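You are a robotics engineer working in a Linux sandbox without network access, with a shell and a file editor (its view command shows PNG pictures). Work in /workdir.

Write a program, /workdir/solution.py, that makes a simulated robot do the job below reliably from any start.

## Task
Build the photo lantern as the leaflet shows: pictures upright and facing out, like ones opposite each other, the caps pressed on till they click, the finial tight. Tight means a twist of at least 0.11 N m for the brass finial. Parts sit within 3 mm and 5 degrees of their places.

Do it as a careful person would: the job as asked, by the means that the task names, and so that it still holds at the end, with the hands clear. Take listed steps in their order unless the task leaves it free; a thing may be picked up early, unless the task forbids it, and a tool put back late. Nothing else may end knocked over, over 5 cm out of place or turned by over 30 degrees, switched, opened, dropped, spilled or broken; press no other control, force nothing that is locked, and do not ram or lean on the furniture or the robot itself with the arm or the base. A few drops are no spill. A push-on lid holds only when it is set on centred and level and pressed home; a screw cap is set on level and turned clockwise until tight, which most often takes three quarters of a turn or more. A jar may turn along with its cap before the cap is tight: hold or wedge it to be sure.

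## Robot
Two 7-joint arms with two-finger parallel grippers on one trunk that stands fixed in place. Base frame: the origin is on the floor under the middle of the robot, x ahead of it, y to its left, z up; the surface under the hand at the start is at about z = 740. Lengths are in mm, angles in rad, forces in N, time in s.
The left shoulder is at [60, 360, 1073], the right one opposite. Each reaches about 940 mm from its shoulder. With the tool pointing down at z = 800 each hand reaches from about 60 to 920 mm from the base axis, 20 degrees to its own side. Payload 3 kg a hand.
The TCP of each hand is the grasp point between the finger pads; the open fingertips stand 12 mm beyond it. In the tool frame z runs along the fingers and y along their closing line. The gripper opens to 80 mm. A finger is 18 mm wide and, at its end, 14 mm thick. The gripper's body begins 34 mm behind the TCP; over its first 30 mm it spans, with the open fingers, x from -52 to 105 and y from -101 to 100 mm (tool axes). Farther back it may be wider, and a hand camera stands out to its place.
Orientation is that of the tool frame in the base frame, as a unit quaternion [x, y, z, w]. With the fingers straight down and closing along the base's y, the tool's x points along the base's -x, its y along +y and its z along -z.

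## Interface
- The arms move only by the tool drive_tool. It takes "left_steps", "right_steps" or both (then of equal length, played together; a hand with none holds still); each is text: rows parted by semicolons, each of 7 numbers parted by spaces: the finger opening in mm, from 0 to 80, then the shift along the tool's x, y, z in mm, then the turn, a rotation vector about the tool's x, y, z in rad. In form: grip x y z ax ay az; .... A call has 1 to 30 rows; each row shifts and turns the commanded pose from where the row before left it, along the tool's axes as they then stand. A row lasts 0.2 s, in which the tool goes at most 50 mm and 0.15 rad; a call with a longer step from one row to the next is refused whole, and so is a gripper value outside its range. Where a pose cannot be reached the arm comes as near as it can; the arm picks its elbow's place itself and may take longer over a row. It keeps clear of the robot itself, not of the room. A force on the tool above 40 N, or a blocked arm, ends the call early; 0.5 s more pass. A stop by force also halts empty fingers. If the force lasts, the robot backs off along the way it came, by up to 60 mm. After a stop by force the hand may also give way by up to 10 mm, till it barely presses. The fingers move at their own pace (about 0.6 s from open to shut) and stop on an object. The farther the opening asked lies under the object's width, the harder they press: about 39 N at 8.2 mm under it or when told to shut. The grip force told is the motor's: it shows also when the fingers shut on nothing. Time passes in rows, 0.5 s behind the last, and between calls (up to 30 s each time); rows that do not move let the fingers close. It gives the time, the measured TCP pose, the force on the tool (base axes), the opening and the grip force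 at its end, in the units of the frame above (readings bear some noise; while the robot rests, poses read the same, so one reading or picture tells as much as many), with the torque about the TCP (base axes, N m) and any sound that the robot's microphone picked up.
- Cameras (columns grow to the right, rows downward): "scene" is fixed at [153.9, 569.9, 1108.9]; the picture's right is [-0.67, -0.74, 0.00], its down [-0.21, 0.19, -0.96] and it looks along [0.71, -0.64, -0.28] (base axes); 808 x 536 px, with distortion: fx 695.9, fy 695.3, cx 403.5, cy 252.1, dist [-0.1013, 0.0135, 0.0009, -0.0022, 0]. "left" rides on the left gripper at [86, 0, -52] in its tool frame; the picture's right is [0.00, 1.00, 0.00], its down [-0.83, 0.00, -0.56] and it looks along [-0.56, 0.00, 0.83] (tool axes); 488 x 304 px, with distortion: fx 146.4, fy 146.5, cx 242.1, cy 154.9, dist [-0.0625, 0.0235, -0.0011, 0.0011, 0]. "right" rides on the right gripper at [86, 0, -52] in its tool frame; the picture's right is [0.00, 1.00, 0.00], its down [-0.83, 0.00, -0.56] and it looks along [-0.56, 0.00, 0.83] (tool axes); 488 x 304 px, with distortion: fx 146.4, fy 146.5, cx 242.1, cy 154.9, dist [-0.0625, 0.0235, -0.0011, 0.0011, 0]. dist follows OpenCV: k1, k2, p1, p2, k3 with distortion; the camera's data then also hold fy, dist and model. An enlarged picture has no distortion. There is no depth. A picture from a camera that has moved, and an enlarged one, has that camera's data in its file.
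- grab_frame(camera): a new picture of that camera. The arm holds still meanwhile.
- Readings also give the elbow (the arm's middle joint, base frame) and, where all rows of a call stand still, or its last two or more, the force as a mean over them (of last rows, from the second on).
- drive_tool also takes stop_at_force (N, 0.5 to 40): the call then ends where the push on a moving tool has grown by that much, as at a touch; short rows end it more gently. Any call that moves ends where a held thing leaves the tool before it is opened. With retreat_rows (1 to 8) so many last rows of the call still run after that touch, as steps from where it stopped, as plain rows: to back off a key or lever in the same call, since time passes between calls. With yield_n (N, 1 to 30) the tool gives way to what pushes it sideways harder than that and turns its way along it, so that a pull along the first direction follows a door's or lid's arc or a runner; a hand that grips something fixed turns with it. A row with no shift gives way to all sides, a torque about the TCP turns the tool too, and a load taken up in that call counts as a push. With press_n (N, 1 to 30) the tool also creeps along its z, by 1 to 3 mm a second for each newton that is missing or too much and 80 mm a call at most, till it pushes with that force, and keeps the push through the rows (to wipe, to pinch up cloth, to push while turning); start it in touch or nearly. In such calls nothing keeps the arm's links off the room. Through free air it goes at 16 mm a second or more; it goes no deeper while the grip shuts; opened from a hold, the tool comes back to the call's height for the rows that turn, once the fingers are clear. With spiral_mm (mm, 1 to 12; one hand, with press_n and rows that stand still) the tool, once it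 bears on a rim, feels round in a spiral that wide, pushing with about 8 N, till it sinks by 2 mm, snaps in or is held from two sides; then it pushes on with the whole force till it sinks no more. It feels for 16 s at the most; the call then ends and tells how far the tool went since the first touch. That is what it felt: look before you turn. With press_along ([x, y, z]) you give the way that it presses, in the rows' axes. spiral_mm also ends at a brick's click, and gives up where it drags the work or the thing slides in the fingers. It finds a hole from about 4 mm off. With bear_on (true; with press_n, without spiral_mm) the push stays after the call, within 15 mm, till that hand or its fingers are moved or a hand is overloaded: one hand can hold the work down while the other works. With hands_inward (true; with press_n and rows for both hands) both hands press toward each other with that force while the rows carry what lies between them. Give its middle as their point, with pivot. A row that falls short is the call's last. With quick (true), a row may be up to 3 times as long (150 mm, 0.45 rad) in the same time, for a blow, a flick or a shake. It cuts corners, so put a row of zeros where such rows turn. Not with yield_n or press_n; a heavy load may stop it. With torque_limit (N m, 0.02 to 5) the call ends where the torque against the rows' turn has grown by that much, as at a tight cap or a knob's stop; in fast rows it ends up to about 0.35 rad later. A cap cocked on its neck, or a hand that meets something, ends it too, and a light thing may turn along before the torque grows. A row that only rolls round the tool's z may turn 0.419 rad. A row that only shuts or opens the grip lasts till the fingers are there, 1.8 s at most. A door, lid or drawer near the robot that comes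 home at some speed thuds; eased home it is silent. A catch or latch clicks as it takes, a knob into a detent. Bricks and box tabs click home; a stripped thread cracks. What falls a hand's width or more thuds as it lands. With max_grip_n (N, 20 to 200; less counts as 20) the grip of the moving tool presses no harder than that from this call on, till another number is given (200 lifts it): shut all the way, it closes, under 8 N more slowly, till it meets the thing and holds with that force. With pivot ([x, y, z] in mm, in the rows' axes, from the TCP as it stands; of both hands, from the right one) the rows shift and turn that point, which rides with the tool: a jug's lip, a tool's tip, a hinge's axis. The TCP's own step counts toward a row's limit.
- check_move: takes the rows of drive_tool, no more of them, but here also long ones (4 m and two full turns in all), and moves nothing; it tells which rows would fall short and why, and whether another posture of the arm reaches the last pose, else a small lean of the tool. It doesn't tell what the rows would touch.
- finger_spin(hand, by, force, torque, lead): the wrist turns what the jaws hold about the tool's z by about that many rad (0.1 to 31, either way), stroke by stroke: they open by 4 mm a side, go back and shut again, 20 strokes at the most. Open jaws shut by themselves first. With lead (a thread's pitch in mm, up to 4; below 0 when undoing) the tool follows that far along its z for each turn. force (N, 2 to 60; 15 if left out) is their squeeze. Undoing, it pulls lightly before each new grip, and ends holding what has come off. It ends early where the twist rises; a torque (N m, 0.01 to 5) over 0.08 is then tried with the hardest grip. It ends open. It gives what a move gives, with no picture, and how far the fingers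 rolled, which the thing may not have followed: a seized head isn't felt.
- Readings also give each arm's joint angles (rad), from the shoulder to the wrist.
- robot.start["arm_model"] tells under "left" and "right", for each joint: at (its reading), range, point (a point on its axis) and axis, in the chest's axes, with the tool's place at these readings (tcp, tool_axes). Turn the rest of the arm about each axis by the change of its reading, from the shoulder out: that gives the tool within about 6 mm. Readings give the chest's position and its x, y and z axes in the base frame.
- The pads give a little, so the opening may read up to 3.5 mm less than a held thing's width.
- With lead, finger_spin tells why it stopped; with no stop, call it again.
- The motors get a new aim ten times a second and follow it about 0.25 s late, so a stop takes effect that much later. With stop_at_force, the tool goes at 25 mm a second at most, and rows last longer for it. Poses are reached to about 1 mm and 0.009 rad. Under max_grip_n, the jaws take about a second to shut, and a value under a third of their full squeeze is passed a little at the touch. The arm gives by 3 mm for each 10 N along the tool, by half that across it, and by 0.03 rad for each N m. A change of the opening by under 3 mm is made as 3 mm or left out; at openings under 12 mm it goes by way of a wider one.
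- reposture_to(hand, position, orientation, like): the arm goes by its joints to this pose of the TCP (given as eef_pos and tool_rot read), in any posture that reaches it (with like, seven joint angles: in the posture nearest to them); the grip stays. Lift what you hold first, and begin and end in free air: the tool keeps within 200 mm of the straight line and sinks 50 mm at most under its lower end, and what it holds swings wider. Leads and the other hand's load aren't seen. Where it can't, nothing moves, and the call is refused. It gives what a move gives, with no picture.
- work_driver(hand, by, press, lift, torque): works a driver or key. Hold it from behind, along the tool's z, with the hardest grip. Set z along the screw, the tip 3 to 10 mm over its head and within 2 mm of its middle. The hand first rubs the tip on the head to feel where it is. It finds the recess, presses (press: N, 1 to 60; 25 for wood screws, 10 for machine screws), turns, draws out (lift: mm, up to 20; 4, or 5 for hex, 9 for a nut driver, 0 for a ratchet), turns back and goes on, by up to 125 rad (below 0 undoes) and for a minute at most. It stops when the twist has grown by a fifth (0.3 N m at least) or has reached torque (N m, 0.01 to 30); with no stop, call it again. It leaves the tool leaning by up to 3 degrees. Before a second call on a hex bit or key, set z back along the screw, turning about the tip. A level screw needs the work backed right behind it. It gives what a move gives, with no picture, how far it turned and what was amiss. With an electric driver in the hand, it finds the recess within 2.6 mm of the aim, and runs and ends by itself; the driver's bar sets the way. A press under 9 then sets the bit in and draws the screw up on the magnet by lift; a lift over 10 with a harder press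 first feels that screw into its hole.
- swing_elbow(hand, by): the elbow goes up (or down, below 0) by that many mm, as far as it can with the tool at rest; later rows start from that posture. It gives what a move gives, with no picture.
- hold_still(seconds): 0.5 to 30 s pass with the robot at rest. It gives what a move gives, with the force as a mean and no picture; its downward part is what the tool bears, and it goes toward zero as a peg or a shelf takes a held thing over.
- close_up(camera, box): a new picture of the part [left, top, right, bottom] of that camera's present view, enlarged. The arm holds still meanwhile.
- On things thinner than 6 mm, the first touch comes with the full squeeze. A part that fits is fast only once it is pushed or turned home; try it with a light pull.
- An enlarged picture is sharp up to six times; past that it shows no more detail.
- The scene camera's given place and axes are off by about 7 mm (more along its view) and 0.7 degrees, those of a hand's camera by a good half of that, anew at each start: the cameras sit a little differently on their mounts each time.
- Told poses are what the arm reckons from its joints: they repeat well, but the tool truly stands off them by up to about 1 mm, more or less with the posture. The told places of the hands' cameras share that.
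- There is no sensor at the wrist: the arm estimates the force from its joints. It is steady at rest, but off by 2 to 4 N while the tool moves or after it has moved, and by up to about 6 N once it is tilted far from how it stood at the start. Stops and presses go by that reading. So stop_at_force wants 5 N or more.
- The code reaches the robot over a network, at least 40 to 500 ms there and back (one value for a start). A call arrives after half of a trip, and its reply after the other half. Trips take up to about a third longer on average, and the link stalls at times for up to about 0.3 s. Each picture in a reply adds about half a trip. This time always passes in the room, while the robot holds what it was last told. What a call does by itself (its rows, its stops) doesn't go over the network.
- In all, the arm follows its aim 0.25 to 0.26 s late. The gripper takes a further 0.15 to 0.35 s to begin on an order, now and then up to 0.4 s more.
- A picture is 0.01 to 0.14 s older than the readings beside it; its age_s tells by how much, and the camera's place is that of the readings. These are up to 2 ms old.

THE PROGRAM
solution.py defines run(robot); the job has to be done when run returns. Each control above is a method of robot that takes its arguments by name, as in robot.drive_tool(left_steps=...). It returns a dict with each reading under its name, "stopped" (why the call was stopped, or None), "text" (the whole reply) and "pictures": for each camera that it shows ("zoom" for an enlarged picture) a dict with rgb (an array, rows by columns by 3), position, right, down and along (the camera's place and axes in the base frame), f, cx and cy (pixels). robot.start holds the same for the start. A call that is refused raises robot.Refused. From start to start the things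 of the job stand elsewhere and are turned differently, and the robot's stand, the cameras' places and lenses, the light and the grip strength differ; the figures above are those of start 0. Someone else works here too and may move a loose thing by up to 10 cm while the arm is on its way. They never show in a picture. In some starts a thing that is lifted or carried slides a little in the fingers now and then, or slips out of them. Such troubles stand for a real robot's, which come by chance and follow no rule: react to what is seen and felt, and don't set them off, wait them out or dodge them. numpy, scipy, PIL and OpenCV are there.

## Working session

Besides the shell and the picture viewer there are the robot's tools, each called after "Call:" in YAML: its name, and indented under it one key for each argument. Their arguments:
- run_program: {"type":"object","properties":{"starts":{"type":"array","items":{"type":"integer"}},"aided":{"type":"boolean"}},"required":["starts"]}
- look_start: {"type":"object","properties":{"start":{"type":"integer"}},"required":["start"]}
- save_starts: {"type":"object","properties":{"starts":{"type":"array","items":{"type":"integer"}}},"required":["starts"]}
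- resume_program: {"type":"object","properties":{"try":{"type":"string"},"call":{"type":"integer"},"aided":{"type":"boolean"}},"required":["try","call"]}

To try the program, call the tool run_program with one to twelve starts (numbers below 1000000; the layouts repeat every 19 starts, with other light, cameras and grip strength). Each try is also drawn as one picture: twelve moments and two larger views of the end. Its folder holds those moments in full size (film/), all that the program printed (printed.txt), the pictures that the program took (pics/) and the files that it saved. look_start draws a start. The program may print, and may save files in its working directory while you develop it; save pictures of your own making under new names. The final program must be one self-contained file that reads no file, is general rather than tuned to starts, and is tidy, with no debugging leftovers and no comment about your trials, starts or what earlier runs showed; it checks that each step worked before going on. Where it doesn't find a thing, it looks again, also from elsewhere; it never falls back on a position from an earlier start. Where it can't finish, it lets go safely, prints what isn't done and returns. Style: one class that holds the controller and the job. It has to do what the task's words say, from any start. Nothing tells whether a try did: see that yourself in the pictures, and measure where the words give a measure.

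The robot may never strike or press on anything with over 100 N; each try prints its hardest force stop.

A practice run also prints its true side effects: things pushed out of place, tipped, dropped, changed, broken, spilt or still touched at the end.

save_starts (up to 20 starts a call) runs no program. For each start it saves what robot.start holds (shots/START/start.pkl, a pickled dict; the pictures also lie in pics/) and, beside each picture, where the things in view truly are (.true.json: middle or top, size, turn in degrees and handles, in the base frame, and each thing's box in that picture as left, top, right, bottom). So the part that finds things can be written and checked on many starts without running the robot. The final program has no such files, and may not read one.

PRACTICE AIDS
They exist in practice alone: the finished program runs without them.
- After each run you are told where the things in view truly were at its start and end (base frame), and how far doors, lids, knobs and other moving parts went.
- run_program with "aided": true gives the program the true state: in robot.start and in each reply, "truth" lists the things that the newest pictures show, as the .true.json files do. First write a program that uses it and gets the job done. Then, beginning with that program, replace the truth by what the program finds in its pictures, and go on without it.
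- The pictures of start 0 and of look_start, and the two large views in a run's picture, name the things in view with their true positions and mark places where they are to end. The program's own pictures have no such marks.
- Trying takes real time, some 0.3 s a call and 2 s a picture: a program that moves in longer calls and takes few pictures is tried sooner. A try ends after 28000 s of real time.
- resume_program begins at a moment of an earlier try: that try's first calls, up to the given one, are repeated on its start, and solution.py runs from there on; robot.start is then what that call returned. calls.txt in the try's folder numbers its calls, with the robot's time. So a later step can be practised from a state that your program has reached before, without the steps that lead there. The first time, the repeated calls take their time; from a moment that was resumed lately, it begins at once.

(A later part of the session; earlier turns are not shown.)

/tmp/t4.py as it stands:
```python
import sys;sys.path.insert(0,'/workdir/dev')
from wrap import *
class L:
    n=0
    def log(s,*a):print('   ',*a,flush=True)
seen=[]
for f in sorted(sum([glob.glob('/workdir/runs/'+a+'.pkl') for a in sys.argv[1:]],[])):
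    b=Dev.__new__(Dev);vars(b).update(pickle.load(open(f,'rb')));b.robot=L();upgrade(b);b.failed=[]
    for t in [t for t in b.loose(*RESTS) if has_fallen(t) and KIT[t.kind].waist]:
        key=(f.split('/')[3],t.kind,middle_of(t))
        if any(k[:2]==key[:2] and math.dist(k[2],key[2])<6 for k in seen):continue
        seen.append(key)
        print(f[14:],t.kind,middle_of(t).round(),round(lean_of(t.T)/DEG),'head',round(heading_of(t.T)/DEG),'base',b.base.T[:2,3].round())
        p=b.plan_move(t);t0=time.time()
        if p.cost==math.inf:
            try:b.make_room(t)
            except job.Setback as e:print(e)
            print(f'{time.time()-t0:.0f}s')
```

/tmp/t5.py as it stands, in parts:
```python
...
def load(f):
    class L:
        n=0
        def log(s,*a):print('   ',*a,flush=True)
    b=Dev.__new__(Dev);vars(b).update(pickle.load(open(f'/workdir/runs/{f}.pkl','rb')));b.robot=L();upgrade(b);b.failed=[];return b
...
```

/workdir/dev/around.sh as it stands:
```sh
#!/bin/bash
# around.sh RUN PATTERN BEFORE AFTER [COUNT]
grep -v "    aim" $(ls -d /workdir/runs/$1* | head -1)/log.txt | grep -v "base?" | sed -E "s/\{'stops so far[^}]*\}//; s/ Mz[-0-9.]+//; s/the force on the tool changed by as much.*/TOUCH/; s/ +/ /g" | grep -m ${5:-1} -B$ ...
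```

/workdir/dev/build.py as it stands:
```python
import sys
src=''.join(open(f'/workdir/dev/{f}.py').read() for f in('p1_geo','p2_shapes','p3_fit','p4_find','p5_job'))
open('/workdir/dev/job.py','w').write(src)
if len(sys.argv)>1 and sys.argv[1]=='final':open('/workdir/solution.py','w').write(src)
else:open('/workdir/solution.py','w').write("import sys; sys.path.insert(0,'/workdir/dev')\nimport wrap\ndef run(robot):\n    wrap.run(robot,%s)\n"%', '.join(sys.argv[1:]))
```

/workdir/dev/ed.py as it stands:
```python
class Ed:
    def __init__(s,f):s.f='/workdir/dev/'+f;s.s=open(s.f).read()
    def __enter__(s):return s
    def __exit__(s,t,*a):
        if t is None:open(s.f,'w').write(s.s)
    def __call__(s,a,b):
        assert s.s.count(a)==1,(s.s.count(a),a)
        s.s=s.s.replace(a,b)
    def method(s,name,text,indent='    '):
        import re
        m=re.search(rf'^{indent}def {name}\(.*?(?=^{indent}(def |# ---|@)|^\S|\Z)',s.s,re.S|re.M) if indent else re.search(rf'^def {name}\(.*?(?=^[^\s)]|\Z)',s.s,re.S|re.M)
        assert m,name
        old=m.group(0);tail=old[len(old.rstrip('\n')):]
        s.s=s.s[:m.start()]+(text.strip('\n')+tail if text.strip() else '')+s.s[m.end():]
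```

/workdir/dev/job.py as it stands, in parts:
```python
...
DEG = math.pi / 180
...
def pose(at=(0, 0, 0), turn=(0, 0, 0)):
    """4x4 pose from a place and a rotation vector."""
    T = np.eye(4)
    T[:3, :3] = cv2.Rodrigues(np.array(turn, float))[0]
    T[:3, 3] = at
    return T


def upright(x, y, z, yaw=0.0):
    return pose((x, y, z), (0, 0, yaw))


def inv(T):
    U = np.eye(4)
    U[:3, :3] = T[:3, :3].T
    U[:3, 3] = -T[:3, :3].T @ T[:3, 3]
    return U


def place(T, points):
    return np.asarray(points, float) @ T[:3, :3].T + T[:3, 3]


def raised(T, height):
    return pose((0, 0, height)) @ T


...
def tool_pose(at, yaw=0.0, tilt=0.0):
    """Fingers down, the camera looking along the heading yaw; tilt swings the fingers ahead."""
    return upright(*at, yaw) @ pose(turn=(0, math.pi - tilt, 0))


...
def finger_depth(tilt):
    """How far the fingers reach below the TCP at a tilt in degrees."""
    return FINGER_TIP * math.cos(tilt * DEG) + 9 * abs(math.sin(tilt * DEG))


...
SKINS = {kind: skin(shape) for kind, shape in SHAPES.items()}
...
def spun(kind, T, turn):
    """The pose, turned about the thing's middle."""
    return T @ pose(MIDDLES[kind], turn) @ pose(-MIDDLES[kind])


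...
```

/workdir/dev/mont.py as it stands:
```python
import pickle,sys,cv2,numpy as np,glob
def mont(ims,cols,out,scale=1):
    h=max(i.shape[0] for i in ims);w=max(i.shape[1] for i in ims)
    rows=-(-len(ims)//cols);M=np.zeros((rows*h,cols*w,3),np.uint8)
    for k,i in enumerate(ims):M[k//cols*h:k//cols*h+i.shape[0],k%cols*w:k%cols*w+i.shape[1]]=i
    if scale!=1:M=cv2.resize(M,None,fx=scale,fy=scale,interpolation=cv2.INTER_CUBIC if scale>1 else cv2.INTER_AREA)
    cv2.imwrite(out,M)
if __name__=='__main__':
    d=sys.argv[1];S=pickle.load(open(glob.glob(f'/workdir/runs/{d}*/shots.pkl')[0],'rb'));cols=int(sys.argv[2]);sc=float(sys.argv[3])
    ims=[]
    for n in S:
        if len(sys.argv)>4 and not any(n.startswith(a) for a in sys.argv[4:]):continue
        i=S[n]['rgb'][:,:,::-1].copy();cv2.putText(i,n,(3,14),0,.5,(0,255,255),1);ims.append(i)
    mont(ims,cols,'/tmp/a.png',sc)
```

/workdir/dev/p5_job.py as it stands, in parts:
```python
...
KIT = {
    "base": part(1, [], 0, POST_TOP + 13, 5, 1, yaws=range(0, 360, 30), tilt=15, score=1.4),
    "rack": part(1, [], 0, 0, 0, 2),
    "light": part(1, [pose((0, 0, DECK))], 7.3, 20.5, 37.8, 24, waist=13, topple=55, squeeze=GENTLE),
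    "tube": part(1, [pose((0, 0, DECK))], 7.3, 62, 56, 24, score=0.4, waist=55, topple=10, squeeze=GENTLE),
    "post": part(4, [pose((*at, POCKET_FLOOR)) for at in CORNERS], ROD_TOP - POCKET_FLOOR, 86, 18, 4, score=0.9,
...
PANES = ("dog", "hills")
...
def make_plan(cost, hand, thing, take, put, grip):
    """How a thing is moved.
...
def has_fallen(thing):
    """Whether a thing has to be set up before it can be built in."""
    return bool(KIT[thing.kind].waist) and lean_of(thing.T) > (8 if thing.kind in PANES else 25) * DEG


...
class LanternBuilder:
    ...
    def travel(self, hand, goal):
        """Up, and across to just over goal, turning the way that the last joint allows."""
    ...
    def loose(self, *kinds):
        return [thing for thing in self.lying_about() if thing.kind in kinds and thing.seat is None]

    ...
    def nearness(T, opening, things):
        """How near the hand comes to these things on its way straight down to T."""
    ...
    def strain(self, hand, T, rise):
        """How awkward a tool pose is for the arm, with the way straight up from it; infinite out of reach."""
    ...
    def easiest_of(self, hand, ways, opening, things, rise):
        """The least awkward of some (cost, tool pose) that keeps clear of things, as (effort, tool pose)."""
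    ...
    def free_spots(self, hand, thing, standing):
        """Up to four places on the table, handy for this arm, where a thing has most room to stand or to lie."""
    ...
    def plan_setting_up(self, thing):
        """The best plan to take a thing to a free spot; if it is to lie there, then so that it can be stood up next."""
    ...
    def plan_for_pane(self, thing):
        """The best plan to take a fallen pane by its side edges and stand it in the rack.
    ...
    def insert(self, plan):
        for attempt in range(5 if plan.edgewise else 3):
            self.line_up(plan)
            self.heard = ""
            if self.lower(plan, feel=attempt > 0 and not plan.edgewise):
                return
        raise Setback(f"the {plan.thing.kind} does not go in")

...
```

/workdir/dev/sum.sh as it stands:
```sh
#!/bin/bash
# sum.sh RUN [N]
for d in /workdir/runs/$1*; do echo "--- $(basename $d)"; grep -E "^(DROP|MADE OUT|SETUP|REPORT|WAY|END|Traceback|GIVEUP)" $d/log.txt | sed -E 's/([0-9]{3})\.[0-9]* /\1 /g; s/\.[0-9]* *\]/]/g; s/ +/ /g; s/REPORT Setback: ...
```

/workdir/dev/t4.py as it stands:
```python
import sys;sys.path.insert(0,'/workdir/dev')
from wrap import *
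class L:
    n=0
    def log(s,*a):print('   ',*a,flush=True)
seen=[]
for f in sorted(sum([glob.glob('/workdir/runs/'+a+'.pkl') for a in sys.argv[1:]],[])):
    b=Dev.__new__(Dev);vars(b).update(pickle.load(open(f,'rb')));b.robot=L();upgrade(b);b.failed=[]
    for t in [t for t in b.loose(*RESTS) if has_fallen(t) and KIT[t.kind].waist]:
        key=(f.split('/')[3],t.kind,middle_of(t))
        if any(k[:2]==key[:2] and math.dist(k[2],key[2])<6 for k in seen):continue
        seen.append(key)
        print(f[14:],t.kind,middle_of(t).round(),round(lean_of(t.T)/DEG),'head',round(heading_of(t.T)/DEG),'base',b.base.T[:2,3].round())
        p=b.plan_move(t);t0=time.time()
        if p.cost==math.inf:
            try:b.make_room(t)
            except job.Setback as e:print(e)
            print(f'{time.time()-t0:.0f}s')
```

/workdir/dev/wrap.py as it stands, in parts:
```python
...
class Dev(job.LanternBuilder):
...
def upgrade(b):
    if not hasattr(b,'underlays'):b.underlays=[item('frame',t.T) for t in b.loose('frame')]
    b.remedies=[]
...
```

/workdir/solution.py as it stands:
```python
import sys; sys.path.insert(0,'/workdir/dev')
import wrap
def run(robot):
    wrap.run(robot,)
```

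```bash
cd /workdir/dev && W=230 ./around.sh 050_start175 "passed its limit" 14 10; echo; W=260 ./around.sh 050_start173 "passed its limit|blocked" 3 2 3
```

```text
 off<move 2.82 115.82 18.0
REPORT Setback: the hills has slipped out. | call 896
#897 t924.1 l set_grip<travel<travel<survey<find_base n2 {'max_grip_n': 200} p[720.6,49.8,970.1] F[2.3,1.9,0.0] w80.1/0.1 q1.47,-2.02 
#898 t925.9 l swing_to<travel<travel<survey<find_base<take_stock n1 p[686.8,95.9,990.2] F[1.0,-0.4,-3.0] w80.1/0.1 q1.60,-1.31 
#899 t927.6 l swing_to<travel<travel<survey<find_base<take_stock n1 p[653.6,143.4,1011.1] F[0.9,0.6,-1.9] w80.1/0.0 q1.89,-0.56 
#900 t929.7 l swing_to<travel<travel<survey<find_base<take_stock n1 p[619.9,189.9,1030.7] F[2.5,0.9,-0.5] w80.1/0.2 q2.15,0.37 
#907 t932.0 l swing_to<travel<travel<park<survey<find_base n1 p[544.7,259.7,1136.1] F[3.1,0.2,-0.5] w80.1/0.1 q2.21,0.22 
#908 t933.3 l swing_to<travel<travel<park<survey<find_base n1 p[470.3,329.9,1240.3] F[0.6,-0.3,-0.7] w80.1/0.2 q2.11,0.07 
#909 t934.8 r swing_to<travel<travel<survey<find_base<take_stock n1 p[619.5,-189.1,1030.6] F[1.7,-0.7,0.4] w80.1/0.0 q2.16,0.38 
 fit126 locate<trace 0.59 l0.93/15 l0.73/26 l0.73/15 l0.92/13 l0.95/44 l0.86/21 r0.00/0 r0.00/0 r0.79/14 r0.00/0 r0.00/0 r0.04/73 thing=[ 1.12 0.43 0.05 -0. -0. 0.36]
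STOCK base(763,21,741,31|0.00) leaflet(982,162,740,-8|0.00) tube(763,21,765,-59|1.46) light(763,21,765,-59|1.62) rack(839,252,749,5|0.00) post(778,82,760,-149|2.16) post(824,5,760,-149|0.00) post(747,-41,760,31|2.16) post(701,36,7
==== hills call 915 real 1039 cpu 123
#916 t956.2 r set_grip<travel<travel<revisit n2 {'max_grip_n': 200} p[619.9,-189.1,1030.1] F[1.5,-1.8,1.5] w59.8/0.0 q2.16,0.37 
#917 t957.5 r swing_to<travel<travel<revisit n1 p[671.6,-69.1,965.8] F[0.0,-2.0,0.3] w59.8/0.0 q1.88,0.24 
#918 t959.0 r swing_to<travel<travel<revisit n1 p[712.2,9.0,928.3] F[-0.5,-1.9,0.9] w59.8/0.1 q1.56,0.09 stopped (right hand): the force on the tool passed its limit at 50 N (the readings are fro 
 TEXT stops so far: 1, the hardest at 50 N | stopped (right hand): the force on the tool passed its limit at 50 N (the readings are from after the stop); the commanded pose is now the measured one
REPORT Setback: stopped on the way: stopped (right hand): the force on the tool passed its limit at 50 N (the readings are from after the stop); the commanded pose is now the measured one. | call 918
#919 t960.4 r swing_to<travel<travel<park<survey<find_base n1 p[674.9,-100.1,999.1] F[-0.2,-1.1,0.6] w59.8/0.0 q1.83,0.10 
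#920 t961.8 r swing_to<travel<travel<park<survey<find_base n1 p[637.5,-210.0,1069.9] F[0.9,-0.6,0.4] w59.8/0.1 q1.96,0.10 
#921 t963.0 r swing_to<travel<travel<park<survey<find_base n1 p[599.7,-319.7,1140.7] F[0.4,-1.9,0.1] w59.8/0.0 q1.96,0.08 
#922 t964.4 l swing_to<travel<travel<survey<find_base<take_stock n1 p[545.5,259.1,1136.4] F[0.3,1.8,0.4] w80.1/0.1 q2.20,0.22 
#923 t966.4 l swing_to<travel<travel<survey<find_base<take_stock n1 p[619.7,190.8,1031.0] F[2.0,0.6,-1.1] w80.1/0.0 q2.15,0.38 
#930 t968.6 l swing_to<travel<travel<park<survey<find_base n1 p[543.9,261.7,1136.3] F[2.6,0.0,-0.2] w80.1/0.2 q2.22,0.21 
#931 t970.7 l swing_to<travel<travel<park<survey<find_base n1 p[470.0,329.8,1241.0] F[0.9,0.8,-1.7] w80.1/0.1 q2.10,0.07 
#932 t972.0 r set_grip<travel<travel<survey<find_base n2 {'max_grip_n': 200} p[600.0,-319.4,1140.5] F[0.2,0.6,1.4] w80.1/0.0 q1.96,0.08 

#538 t694.8 r swing_to<travel<travel<touch_down<slide<slide n1 p[875.4,-285.9,899.4] F[0.1,1.2,2.1] w0.0/18.9 q1.20,-0.59 
#539 t699.4 r touch_down<slide<slide<make_room n4 {'stop_at_force': 9} p[875.2,-285.8,798.7] F[0.0,0.3,1.9] w0.0/19.0 q1.13,-0.62 
#540 t703.6 r touch_down<slide<slide<make_room n17 {'stop_at_force': 7} p[875.0,-286.2,771.6] F[0.6,0.5,2.8] w0.0/19.4 q1.09,-0.63 stopped in row 17 (right hand): TOUCH
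#541 t704.5 r press<slide<slide<make_room<set_up n4 {'press_n': 8} p[874.7,-286.7,771.8] F[0.8,1.3,2.3] w10.0/0.0 q1.10,-0.63 stopped in row 2 (right hand): the force on the tool passed its limit at 40 N (the reading 
 TEXT stops so far: 1, the hardest at 40 N | stopped in row 2 (right hand): the force on the tool passed its limit at 40 N (the readings are from after the stop); the commanded pose is now the measured one
#542 t706.7 r press<slide<slide<make_room<set_up n8 {'press_n': 8} p[872.6,-304.3,771.4] F[0.5,3.5,7.4] w0.3/0.9 q1.13,-0.66 
 TEXT stops so far: 1, the hardest at 40 N
```

```bash
cd /workdir/runs && for d in 0[2-5]*; do [ -f $d/log.txt ] && grep -o "the hardest at [0-9]* N" $d/log.txt | tail -1 | sed "s/^/$d /"; done | awk '{print $5, $1}' | sort -rn | head -20; ls -d 0[2-5]* | wc -l; cd ../dev; W=260 ./around.sh 050_start173 "forearm" 3 1 2; W=260 ./around.sh 050_start173 "^#541 " 0 4
```

```text
50 050_start175
46 043_start120
45 043_start121
44 023_start5
43 049_start163
40 050_start173
40 033_start116
121
#541 t704.5 r press<slide<slide<make_room<set_up n4 {'press_n': 8} p[874.7,-286.7,771.8] F[0.8,1.3,2.3] w10.0/0.0 q1.10,-0.63 stopped in row 2 (right hand): the force on the tool passed its limit at 40 N (the reading 
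 TEXT stops so far: 1, the hardest at 40 N | stopped in row 2 (right hand): the force on the tool passed its limit at 40 N (the readings are from after the stop); the commanded pose is now the measured one
#542 t706.7 r press<slide<slide<make_room<set_up n8 {'press_n': 8} p[872.6,-304.3,771.4] F[0.5,3.5,7.4] w0.3/0.9 q1.13,-0.66 
 TEXT stops so far: 1, the hardest at 40 N
#543 t708.2 r slide<slide<make_room<set_up n5 p[871.5,-305.9,796.9] F[0.7,0.1,1.5] w0.0/0.0 q1.17,-0.65 
```

```bash
cd /workdir/dev && ./sum.sh 050_start170 60 | grep -A14 "DROP hills" | tail -22; ls ../runs/050_start170/look*
```

```text
DROP hills 6 of 13
the hills has slipped out. #681
SAW hills at [736 72. 782] #733 None
SAW hills at [700 106 782] #767 None
SAW hills at [708 76. 782] #781 None
SAW hills at [731 37.27 828] #795 hills [731 76.58 802] lean 90 head 151 sup 0.75 fit110
SETUP none hills
SETUP options relocate:4 165/165/165 shift_lantern:1 178
SETUP clear cap left [629 111 747] > [660 280 755]
SAW cap at [660 280 747] #878 cap [660 279 747] lean 0 head 138 sup 0.77 fit121
SETUP none hills
SETUP options relocate:2 164/164 shift_lantern:1 177
SETUP clear cap left [635 27.94 747] > [620 320 755]
SAW cap at [620 320 747] #904 cap [620 319 747] lean 1 head 153 sup 0.78 fit123
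SETUP none hills
../runs/050_start170/look1004.pkl
../runs/050_start170/look1037.pkl
../runs/050_start170/look1081.pkl
../runs/050_start170/look1114.pkl
../runs/050_start170/look1149.pkl
../runs/050_start170/look1163.pkl
../runs/050_start170/look1180.pkl
../runs/050_start170/look1215.pkl
../runs/050_start170/look1229.pkl
../runs/050_start170/look1264.pkl
../runs/050_start170/look1278.pkl
../runs/050_start170/look1328.pkl
../runs/050_start170/look1363.pkl
../runs/050_start170/look1377.pkl
../runs/050_start170/look1410.pkl
../runs/050_start170/look1443.pkl
../runs/050_start170/look1476.pkl
../runs/050_start170/look298.pkl
../runs/050_start170/look511.pkl
../runs/050_start170/look547.pkl
../runs/050_start170/look610.pkl
../runs/050_start170/look733.pkl
../runs/050_start170/look767.pkl
../runs/050_start170/look781.pkl
../runs/050_start170/look795.pkl
../runs/050_start170/look878.pkl
../runs/050_start170/look904.pkl
../runs/050_start170/look933.pkl
../runs/050_start170/look958.pkl
```

```bash
cd /workdir/dev && cat lk.py; python3 lk.py 050_start170/look795 | tail -3; ls ../runs/050_start170/setup* | head -30 | xargs -n1 basename | tr '\n' ' '
```

```text
import sys;sys.path.insert(0,'/workdir/dev')
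from wrap import *
from mont import mont
class B(job.LanternBuilder):
    def __init__(s):s.hands=[]
ims=[];cols=3
for a in sys.argv[1:]:
  for f in sorted(glob.glob(f'/workdir/runs/{a}.pkl')):
    g,at,views,things,table,*more=pickle.load(open(f,'rb'));b=B();b.things=[t for t in things if t.kind in SHAPES];b.base=b.all_of("base")[0];b.table=table
    if isinstance(g,str):g=item(g,upright(*at[:2],table+8*(g in PANES)))
    kind=g.kind
    if more:b.greys,b.handled=more
    t0=time.time();t=(b.make_out_pane if kind in PANES else b.make_out)(g,views);cols=max(cols,len(views))
    print(f[14:-4],kind,at[:2].round(),t and f'{t.kind} {middle_of(t).round()} face {-t.T[:3,0]} lean {lean_of(t.T)/DEG:.0f} head {math.atan2(t.T[1,2],t.T[0,2])/DEG:.0f} sup {b.locate(t,views,1,.02,lean=.01,unseen=50)[1]:.2f}',f'{time.time()-t0:.0f}s',flush=True)
    ims.append([draw(v,[(b.sight(v,t,[]),t.T)] if t else [],f[14:-4]) for v in views])
ims=[i for r in ims for i in r+[r[0]*0]*(cols-len(r))]
mont(ims,cols if len(ims)<21 else 2*cols,'/tmp/a.png',.6 if len(ims)<21 else .4)
050_start170/look795 hills [731.  37.] hills [732.  77. 803.] face [-0.48 -0.86 -0.19] lean 90 head 151 sup 0.72 2s
setup1037.pkl setup1377.pkl setup1410.pkl setup1443.pkl setup1476.pkl setup511.pkl setup547.pkl setup853.pkl setup878.pkl setup904.pkl setup933.pkl setup958.pkl 
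```

View /tmp/a.png

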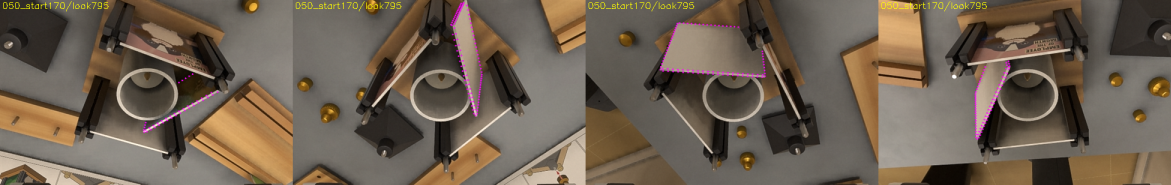

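```bash
cd /workdir/dev && python3 - <<'E'
from ed import Ed
with Ed('p5_job.py') as e:
    e('''    def plan_move(self, thing):
        return self.plan_for_pane(thing) if thing.kind in PANES else self.plan_setting_up(thing)
''','''    def plan_by_faces(self, thing):
        """The best plan to take a pane by the faces at whichever edge is up, and to let it tip over on a free spot."""
        others = [other for other in self.things if other is not thing]
        best, opening = Record(cost=math.inf), KIT[thing.kind].width + KIT[thing.kind].spare
        leaning = [(n, upright(*spot, self.table, yaw * DEG) @ pose((-40, 0, 0), (0, 20 * DEG, 0)))
                   for n, spot in enumerate(self.free_spots(self.hands[0], thing, False)) for yaw in range(0, 360, 30)]
        shapes = itertools.product(self.hands, range(4), (0, 25, -25), (13, 7), (90, -90), range(-45, 46, 15))
        for hand, edge, aside, depth, yaw, tilt in shapes:
            stance = spun(thing.kind, np.eye(4), (edge * math.pi / 2, 0, 0))
            heights = place(stance, SKINS[thing.kind])[:, 2]
            stance = raised(stance, -heights.min())
            grip = inv(stance) @ tool_pose((0, aside, np.ptp(heights) - depth + finger_depth(tilt)), yaw * DEG, tilt * DEG)
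            cost = 60 + (tilt / 40) ** 2 + abs(aside) / 25 - depth / 2
            cost, take = self.easiest_of(hand, [(cost, thing.T @ grip)], opening, others, 30)
            if cost + 1.5 < best.cost:
                effort, put = self.easiest_of(hand, [(cost + n, T @ stance @ grip) for n, T in leaning], opening, others, 30)
                if effort < best.cost:
                    best = make_plan(effort, hand, thing, take, put, grip)
                    best.origin = put @ best.hold
        return best

    def plan_move(self, thing):
        if thing.kind not in PANES:
            return self.plan_setting_up(thing)
        plan = self.plan_by_edges(thing)
        return plan if plan.cost < math.inf or abs(thing.T[2, 0]) > 0.8 else self.plan_by_faces(thing)
''')
    e("def plan_for_pane(self","def plan_by_edges(self")
    e("""        if thing.kind in PANES and not plan.edgewise:
            top =""","""        if thing.kind in PANES and not plan.edgewise and not has_fallen(thing):
            top =""")
    e("""        self.travel(plan.hand, thing.T @ plan.take)
        over =""","""        self.travel(plan.hand, raised(thing.T @ plan.take, 115 * (thing.kind in PANES)))
        over =""")
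E
python3 build.py; python3 /tmp/t4.py 050_start170/setup853 050_start170/setup1476 050_start165/setup733 '04[6-9]*/setup*' 2>&1 | grep -v "^[0-9]*s$" | grep -A2 -E "(dog|hills) \[" | grep -E -B1 "cost (5[0-9]|6[0-9]|7[0-9])|none" | cut -c1-200 | head -50
```

```text
Still running in the background as job /tmp/bash_jobs.1000/58c00d5df4aa (pid 8781).
```

```bash
J=/tmp/bash_jobs.1000/58c00d5df4aa; cat $J/rc 2>/dev/null; cat $J/stdout $J/stderr; pgrep -af t4.py; cd /workdir/dev && grep -n "plan_by_faces\|plan_by_edges" p5_job.py
```

```text
1119:    def plan_by_edges(self, thing):
1158:    def plan_by_faces(self, thing):
1182:        plan = self.plan_by_edges(thing)
1183:        return plan if plan.cost < math.inf or abs(thing.T[2, 0]) > 0.8 else self.plan_by_faces(thing)
```

```bash
kill -- -$(cat /tmp/bash_jobs.1000/58c00d5df4aa/pid); cd /workdir/dev; (timeout 400 python3 /tmp/t4.py 050_start170/setup853 > /tmp/o1 2>&1 & timeout 400 python3 /tmp/t4.py 050_start170/setup1476 050_start165/setup733 > /tmp/o2 2>&1; wait); cut -c1-220 /tmp/o1 /tmp/o2
```

```text
050_start170/setup853.pkl hills [732.  77. 803.] 90 head 151 base [731.  38.]
    SETUP none hills
    SETUP options shift_lantern:1 88 relocate:4 165/165/165 7s
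    SETUP lantern [ 35.   -60.62   0.  ] ['roof', 'cap']
    SETUP clear roof right [ 760.7  -103.1   766.28] > [ 640.   -220.    782.99]
7s
050_start165/setup733.pkl hills [820. 317. 801.] 17 head -180 base [707.  30.]
    SETUP hills left cost 56.5 yaw -89 tilt 0 at [808.06 317.32 840.64] str 609 bend 0 > yaw -30 tilt 0 at [634.45 270.39 819.15] str 526 bend 0 lean 20 None (0s)
050_start170/setup1476.pkl hills [777.  15. 803.] 90 head -43 base [769. -24.]
    SETUP none hills
    SETUP options  2s
no grip reaches the hills
2s
```

```bash
cd /workdir/dev; cat > /tmp/t10.py <<'E'
import sys;sys.path.insert(0,'/workdir/dev')
from wrap import *
class L:
    n=0
    def log(s,*a):pass
b=Dev.__new__(Dev);vars(b).update(pickle.load(open('/workdir/runs/'+sys.argv[1]+'.pkl','rb')));b.robot=L();upgrade(b);b.failed=[]
thing=[t for t in b.loose(*PANES) if has_fallen(t)][0];others=[o for o in b.things if o is not thing]
print(inv(b.base.T)@thing.T)
R=[]
for hand, edge, aside, depth, yaw, tilt in itertools.product(b.hands, range(4), (0, 15,-15,30, -30), (13, 7), (90, -90), range(-45, 46, 15)):
    stance = spun(thing.kind, np.eye(4), (edge * math.pi / 2, 0, 0))
    heights = place(stance, SKINS[thing.kind])[:, 2]
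    stance = raised(stance, -heights.min())
    grip = inv(stance) @ tool_pose((0, aside, np.ptp(heights) - depth + finger_depth(tilt)), yaw * DEG, tilt * DEG)
    T=thing.T@grip
    if T[2,2]>-.45:continue
    near=sorted((round(b.nearness(T,12.4,[o]),1),o.kind) for o in others)[:2]
    R.append((near[0][0],hand.name,edge,aside,depth,yaw,tilt,round(b.strain(hand,T,30),1),near))
for r in sorted(R,key=lambda r:-r[0])[:14]:print(r)
print([r for r in sorted(R,key=lambda r:-r[0]) if r[7]<50][:3])
E
python3 /tmp/t10.py 050_start170/setup853; python3 /tmp/t10.py 050_start170/setup1476 | tail -1
```

```text
[[ 0.53  0.11 -0.84 39.08]
 [ 0.83  0.16  0.54 15.74]
 [ 0.19 -0.98 -0.   63.21]
 [ 0.    0.    0.    1.  ]]
(3.0, 'left', 3, -15, 7, 90, 30, inf, [(3.0, 'tube'), (3.5, 'post')])
(3.0, 'right', 3, -15, 7, 90, 30, inf, [(3.0, 'tube'), (3.5, 'post')])
(2.3, 'left', 3, -15, 7, -90, -30, inf, [(2.3, 'base'), (3.0, 'tube')])
(2.3, 'right', 3, -15, 7, -90, -30, inf, [(2.3, 'base'), (3.0, 'tube')])
(0.8, 'left', 3, -15, 7, 90, 15, 6.2, [(0.8, 'base'), (2.8, 'tube')])
(0.8, 'left', 3, -15, 7, -90, -15, 4.7, [(0.8, 'base'), (2.8, 'tube')])
(0.8, 'right', 3, -15, 7, 90, 15, 4.6, [(0.8, 'base'), (2.8, 'tube')])
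(0.8, 'right', 3, -15, 7, -90, -15, 4.8, [(0.8, 'base'), (2.8, 'tube')])
(0.3, 'left', 3, 15, 7, 90, -15, 3.1, [(0.3, 'dog'), (0.5, 'tube')])
(0.3, 'left', 3, 15, 7, -90, 15, 1.5, [(0.3, 'dog'), (0.5, 'tube')])
(0.3, 'right', 3, 15, 7, 90, -15, 1.8, [(0.3, 'dog'), (0.5, 'tube')])
(0.3, 'right', 3, 15, 7, -90, 15, 2.0, [(0.3, 'dog'), (0.5, 'tube')])
(-0.3, 'left', 3, -15, 7, -90, 45, 2.3, [(-0.3, 'dog'), (0.7, 'base')])
(-0.3, 'right', 3, -15, 7, -90, 45, 2.0, [(-0.3, 'dog'), (0.7, 'base')])
[(0.8, 'left', 3, -15, 7, 90, 15, 6.2, [(0.8, 'base'), (2.8, 'tube')]), (0.8, 'left', 3, -15, 7, -90, -15, 4.7, [(0.8, 'base'), (2.8, 'tube')]), (0.8, 'right', 3, -15, 7, 90, 15, 4.6, [(0.8, 'base'), (2.8, 'tube')])]
[(1.7, 'right', 1, -15, 7, 90, 15, 4.6, [(1.7, 'base'), (2.4, 'tube')]), (1.7, 'right', 1, -15, 7, -90, -15, 5.0, [(1.7, 'base'), (2.4, 'tube')]), (1.0, 'left', 1, -15, 7, -90, 45, 1.6, [(1.0, 'dog'), (2.4, 'tube')])]
```

```bash
cd /workdir/dev && python3 - <<'E'
from ed import Ed
with Ed('p5_job.py') as e:
    e("range(4), (0, 25, -25), (13, 7), (90, -90), range(-45, 46, 15))","range(4), range(-30, 31, 15), (13, 7), (90, -90), range(-45, 46, 15))")
    e("""            cost, take = self.easiest_of(hand, [(cost, thing.T @ grip)], opening, others, 30)
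            if cost + 1.5 < best.cost:""","""            takes = [(cost + abs(lean) / 5, thing.T @ grip @ pose(turn=(lean * DEG, 0, 0))) for lean in (0, 10, -10)]
            cost, take = self.easiest_of(hand, takes, opening, others, 30)
            if cost + 1.5 < best.cost:""")
E
python3 build.py; (timeout 400 python3 /tmp/t4.py 050_start170/setup853 > /tmp/o1 2>&1 & timeout 400 python3 /tmp/t4.py 050_start170/setup1476 050_start165/setup733 > /tmp/o2 2>&1; wait); cut -c1-220 /tmp/o1 /tmp/o2; grep "====" ../runs/050_start170/log.txt | sed -n 8,16p;  grep "====" ../runs/050_start173/log.txt | sed -n 3,9p; grep "====" ../runs/050_start167/log.txt | sed -n 5,14p; ./sum.sh 050_start167 40
```

```text
050_start170/setup853.pkl hills [732.  77. 803.] 90 head 151 base [731.  38.]
    SETUP hills left cost 62.9 yaw -32 tilt 15 at [741.03  62.54 841.96] str 607 bend 0 > yaw -30 tilt 14 at [646.54 231.33 813.95] str 494 bend 0 lean 90 None (2s)
050_start165/setup733.pkl hills [820. 317. 801.] 17 head -180 base [707.  30.]
    SETUP hills left cost 56.5 yaw -89 tilt 0 at [808.06 317.32 840.64] str 609 bend 0 > yaw -30 tilt 0 at [634.45 270.39 819.15] str 526 bend 0 lean 20 None (1s)
050_start170/setup1476.pkl hills [777.  15. 803.] 90 head -43 base [769. -24.]
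    SETUP hills left cost 63.5 yaw -48 tilt 29 at [783.1   -0.7  843.34] str 640 bend 0 > yaw -60 tilt 28 at [626.63 180.73 814.91] str 492 bend 0 lean 90 None (2s)
==== dog call 391 real 581 cpu 43
==== dog call 446 real 674 cpu 49
==== dog call 479 real 739 cpu 71
==== hills call 668 real 1013 cpu 87
==== hills call 701 real 1088 cpu 109
==== hills call 853 real 1288 cpu 125
==== hills call 1296 real 1981 cpu 245
==== hills call 1396 real 2126 cpu 278
==== hills call 1429 real 2175 cpu 285
==== post call 170 real 183 cpu 22
==== post call 220 real 236 cpu 25
==== post call 267 real 291 cpu 29
==== post call 313 real 344 cpu 33
==== post call 347 real 371 cpu 37
==== post call 711 real 1476 cpu 570
==== post call 1069 real 2852 cpu 1449
==== post call 271 real 297 cpu 30
==== post call 306 real 333 cpu 37
==== post call 414 real 469 cpu 68
==== dog call 493 real 572 cpu 73
==== dog call 585 real 784 cpu 126
==== dog call 617 real 813 cpu 130
==== dog call 853 real 1021 cpu 158
==== dog call 1074 real 1218 cpu 183
==== dog call 1295 real 1404 cpu 210
==== dog call 1538 real 1687 cpu 265
--- 050_start167
DROP post 3 of 14
the post has slipped out. #283
SAW post at [ 827 -307 797] #315 None
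SAW post at [ 846 -310 785] #343 None
SAW post at [ 940 -346 748] #375 post [ 938 -343 749] lean 90 head 172 sup 0.70 fit65
SETUP post right cost 13.4 yaw 172 tilt -30 at [ 912 -340 755] > yaw -30 tilt 60 at [620 140 811] lean 0 None
SAW post at [626 136 786] #455 post [627 136 786] lean 0 head 102 sup 0.77 fit76
WAY hills [-40. 0. 0]
DROP dog 6 of 11
the dog has slipped out. #597
SAW dog at [766 62.92 928] #631 None
SAW dog at [786 194 782] #664 None
SAW dog at [964 158 782] #698 None
SAW dog at [758 144 782] #712 None
SAW dog at [765 2.72 828] #726 None
SAW dog at [818 462 782] #759 None
SAW dog at [698 468 782] #773 None
SAW dog at [802 206 782] #807 None
SAW dog at [822 186 771] #821 None
SAW hills at [850 254 790 ] #835 hills [851 254 791] lean 4 head 176 sup 0.83 fit100
no dog stands ready to be taken. #835
SAW dog at [624 420 771] #885 None
SAW dog at [964 158 782] #919 None
SAW dog at [758 148 782] #933 None
SAW dog at [765 3.01 829] #947 None
SAW dog at [780 184 782] #980 None
SAW dog at [962 178 741] #994 None
SAW dog at [802 206 782] #1028 None
SAW dog at [822 186 771] #1042 None
SAW hills at [850 254 790] #1056 hills [851 254 791] lean 4 head 176 sup 0.83 fit101
no dog stands ready to be taken. #1056
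SAW dog at [784 194 782] #1106 None
SAW dog at [964 158 782] #1140 None
SAW dog at [960 128 782] #1154 None
SAW dog at [765 2.9 829] #1168 None
SAW dog at [588 464 771] #1201 None
SAW dog at [698 468 782] #1215 None
SAW dog at [896 376 771] #1249 None
SAW dog at [950 414 741] #1263 None
SAW hills at [850 254 790] #1277 hills [851 254 791] lean 4 head 176 sup 0.83 fit102
```

```bash
cd /workdir/dev && cat /tmp/v.py; python3 lk.py 050_start167/look664 050_start167/look712 050_start167/look807 050_start167/look1498 2>&1 | tail -4; python3 /tmp/v.py 050_start167/look664 050_start167/look712
```

```text
import sys;sys.path.insert(0,'/workdir/dev')
from wrap import *
from mont import mont
ims=[]
for a in sys.argv[1:]:
    g,at,views,*_=pickle.load(open(f'/workdir/runs/{a}.pkl','rb'));ims+=[draw(v,[],a) for v in views[:3]]
mont(ims,3,'/tmp/a.png',.85)
050_start167/look664 dog [786. 194.] None 2s
050_start167/look712 dog [758. 144.] None 2s
050_start167/look807 dog [802. 206.] None 2s
050_start167/look1498 hills [850. 255.] hills [852. 254. 791.] face [-0.99  0.11 -0.06] lean 4 head 176 sup 0.75 1s
```

View /tmp/a.png

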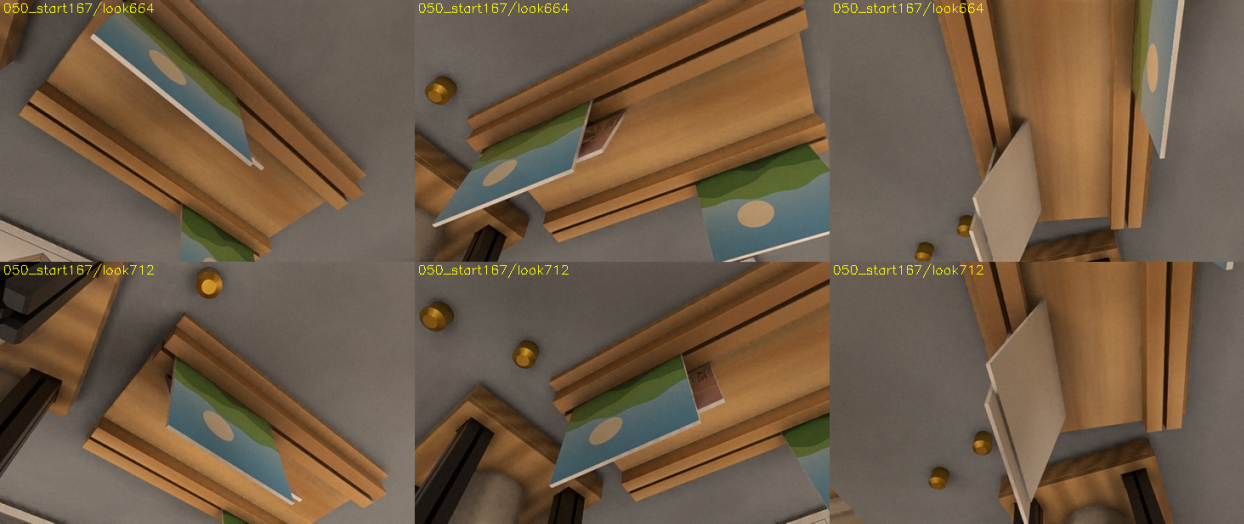

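```bash
cd /workdir/dev && python3 - <<'E'
import random
random.seed(51)
D={}
for i,s in enumerate([164,172]+list(range(176,186))):
    d=lambda:random.choice([20,35,50,65,80,100,130,.6,.9])
    L=[('light',0,d()),('tube',0,d()),('frame',0,d())]+[('cap',1,d())]*(i%3==0)+[('roof',0,d())]+[('finial',0,d())]*(i%3==1)
    D[s]=(L,None)
open('/tmp/x51.drops','w').write(repr(D));print(D)
E
python3 build.py "None,0,'/tmp/x51.drops'"; python3 virt.py 0 job 2>&1 | tail -3
```

```text
{164: ([('light', 0, 65), ('tube', 0, 0.9), ('frame', 0, 0.9), ('cap', 1, 50), ('roof', 0, 65)], None), 172: ([('light', 0, 0.9), ('tube', 0, 80), ('frame', 0, 130), ('roof', 0, 0.6), ('finial', 0, 0.9)], None), 176: ([('light', 0, 0.9), ('tube', 0, 100), ('frame', 0, 100), ('roof', 0, 80)], None), 177: ([('light', 0, 20), ('tube', 0, 35), ('frame', 0, 20), ('cap', 1, 0.9), ('roof', 0, 80)], None), 178: ([('light', 0, 0.6), ('tube', 0, 50), ('frame', 0, 100), ('roof', 0, 100), ('finial', 0, 0.6)], None), 179: ([('light', 0, 65), ('tube', 0, 20), ('frame', 0, 0.6), ('roof', 0, 0.6)], None), 180: ([('light', 0, 20), ('tube', 0, 35), ('frame', 0, 35), ('cap', 1, 50), ('roof', 0, 0.9)], None), 181: ([('light', 0, 20), ('tube', 0, 130), ('frame', 0, 130), ('roof', 0, 100), ('finial', 0, 35)], None), 182: ([('light', 0, 0.6), ('tube', 0, 0.9), ('frame', 0, 50), ('roof', 0, 0.6)], None), 183: ([('light', 0, 35), ('tube', 0, 0.9), ('frame', 0, 0.6), ('cap', 1, 20), ('roof', 0, 130)], None), 184: ([('light', 0, 20), ('tube', 0, 0.6), ('frame', 0, 0.9), ('roof', 0, 35), ('finial', 0, 0.9)], None), 185: ([('light', 0, 80), ('tube', 0, 0.9), ('frame', 0, 0.6), ('roof', 0, 100)], None)}
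13 5 3 6 5 4 4 7 6 6 6 4 6 6 6 6 3 5
15 6 3 6 7 4 4 9 10 6 10 4 7 7 6 6 4 7 hills[-40   0]
17 5 3 7 4 4 3 7 6 6 5 4 7 6 6 9 3 5 hills[-40   0]
```

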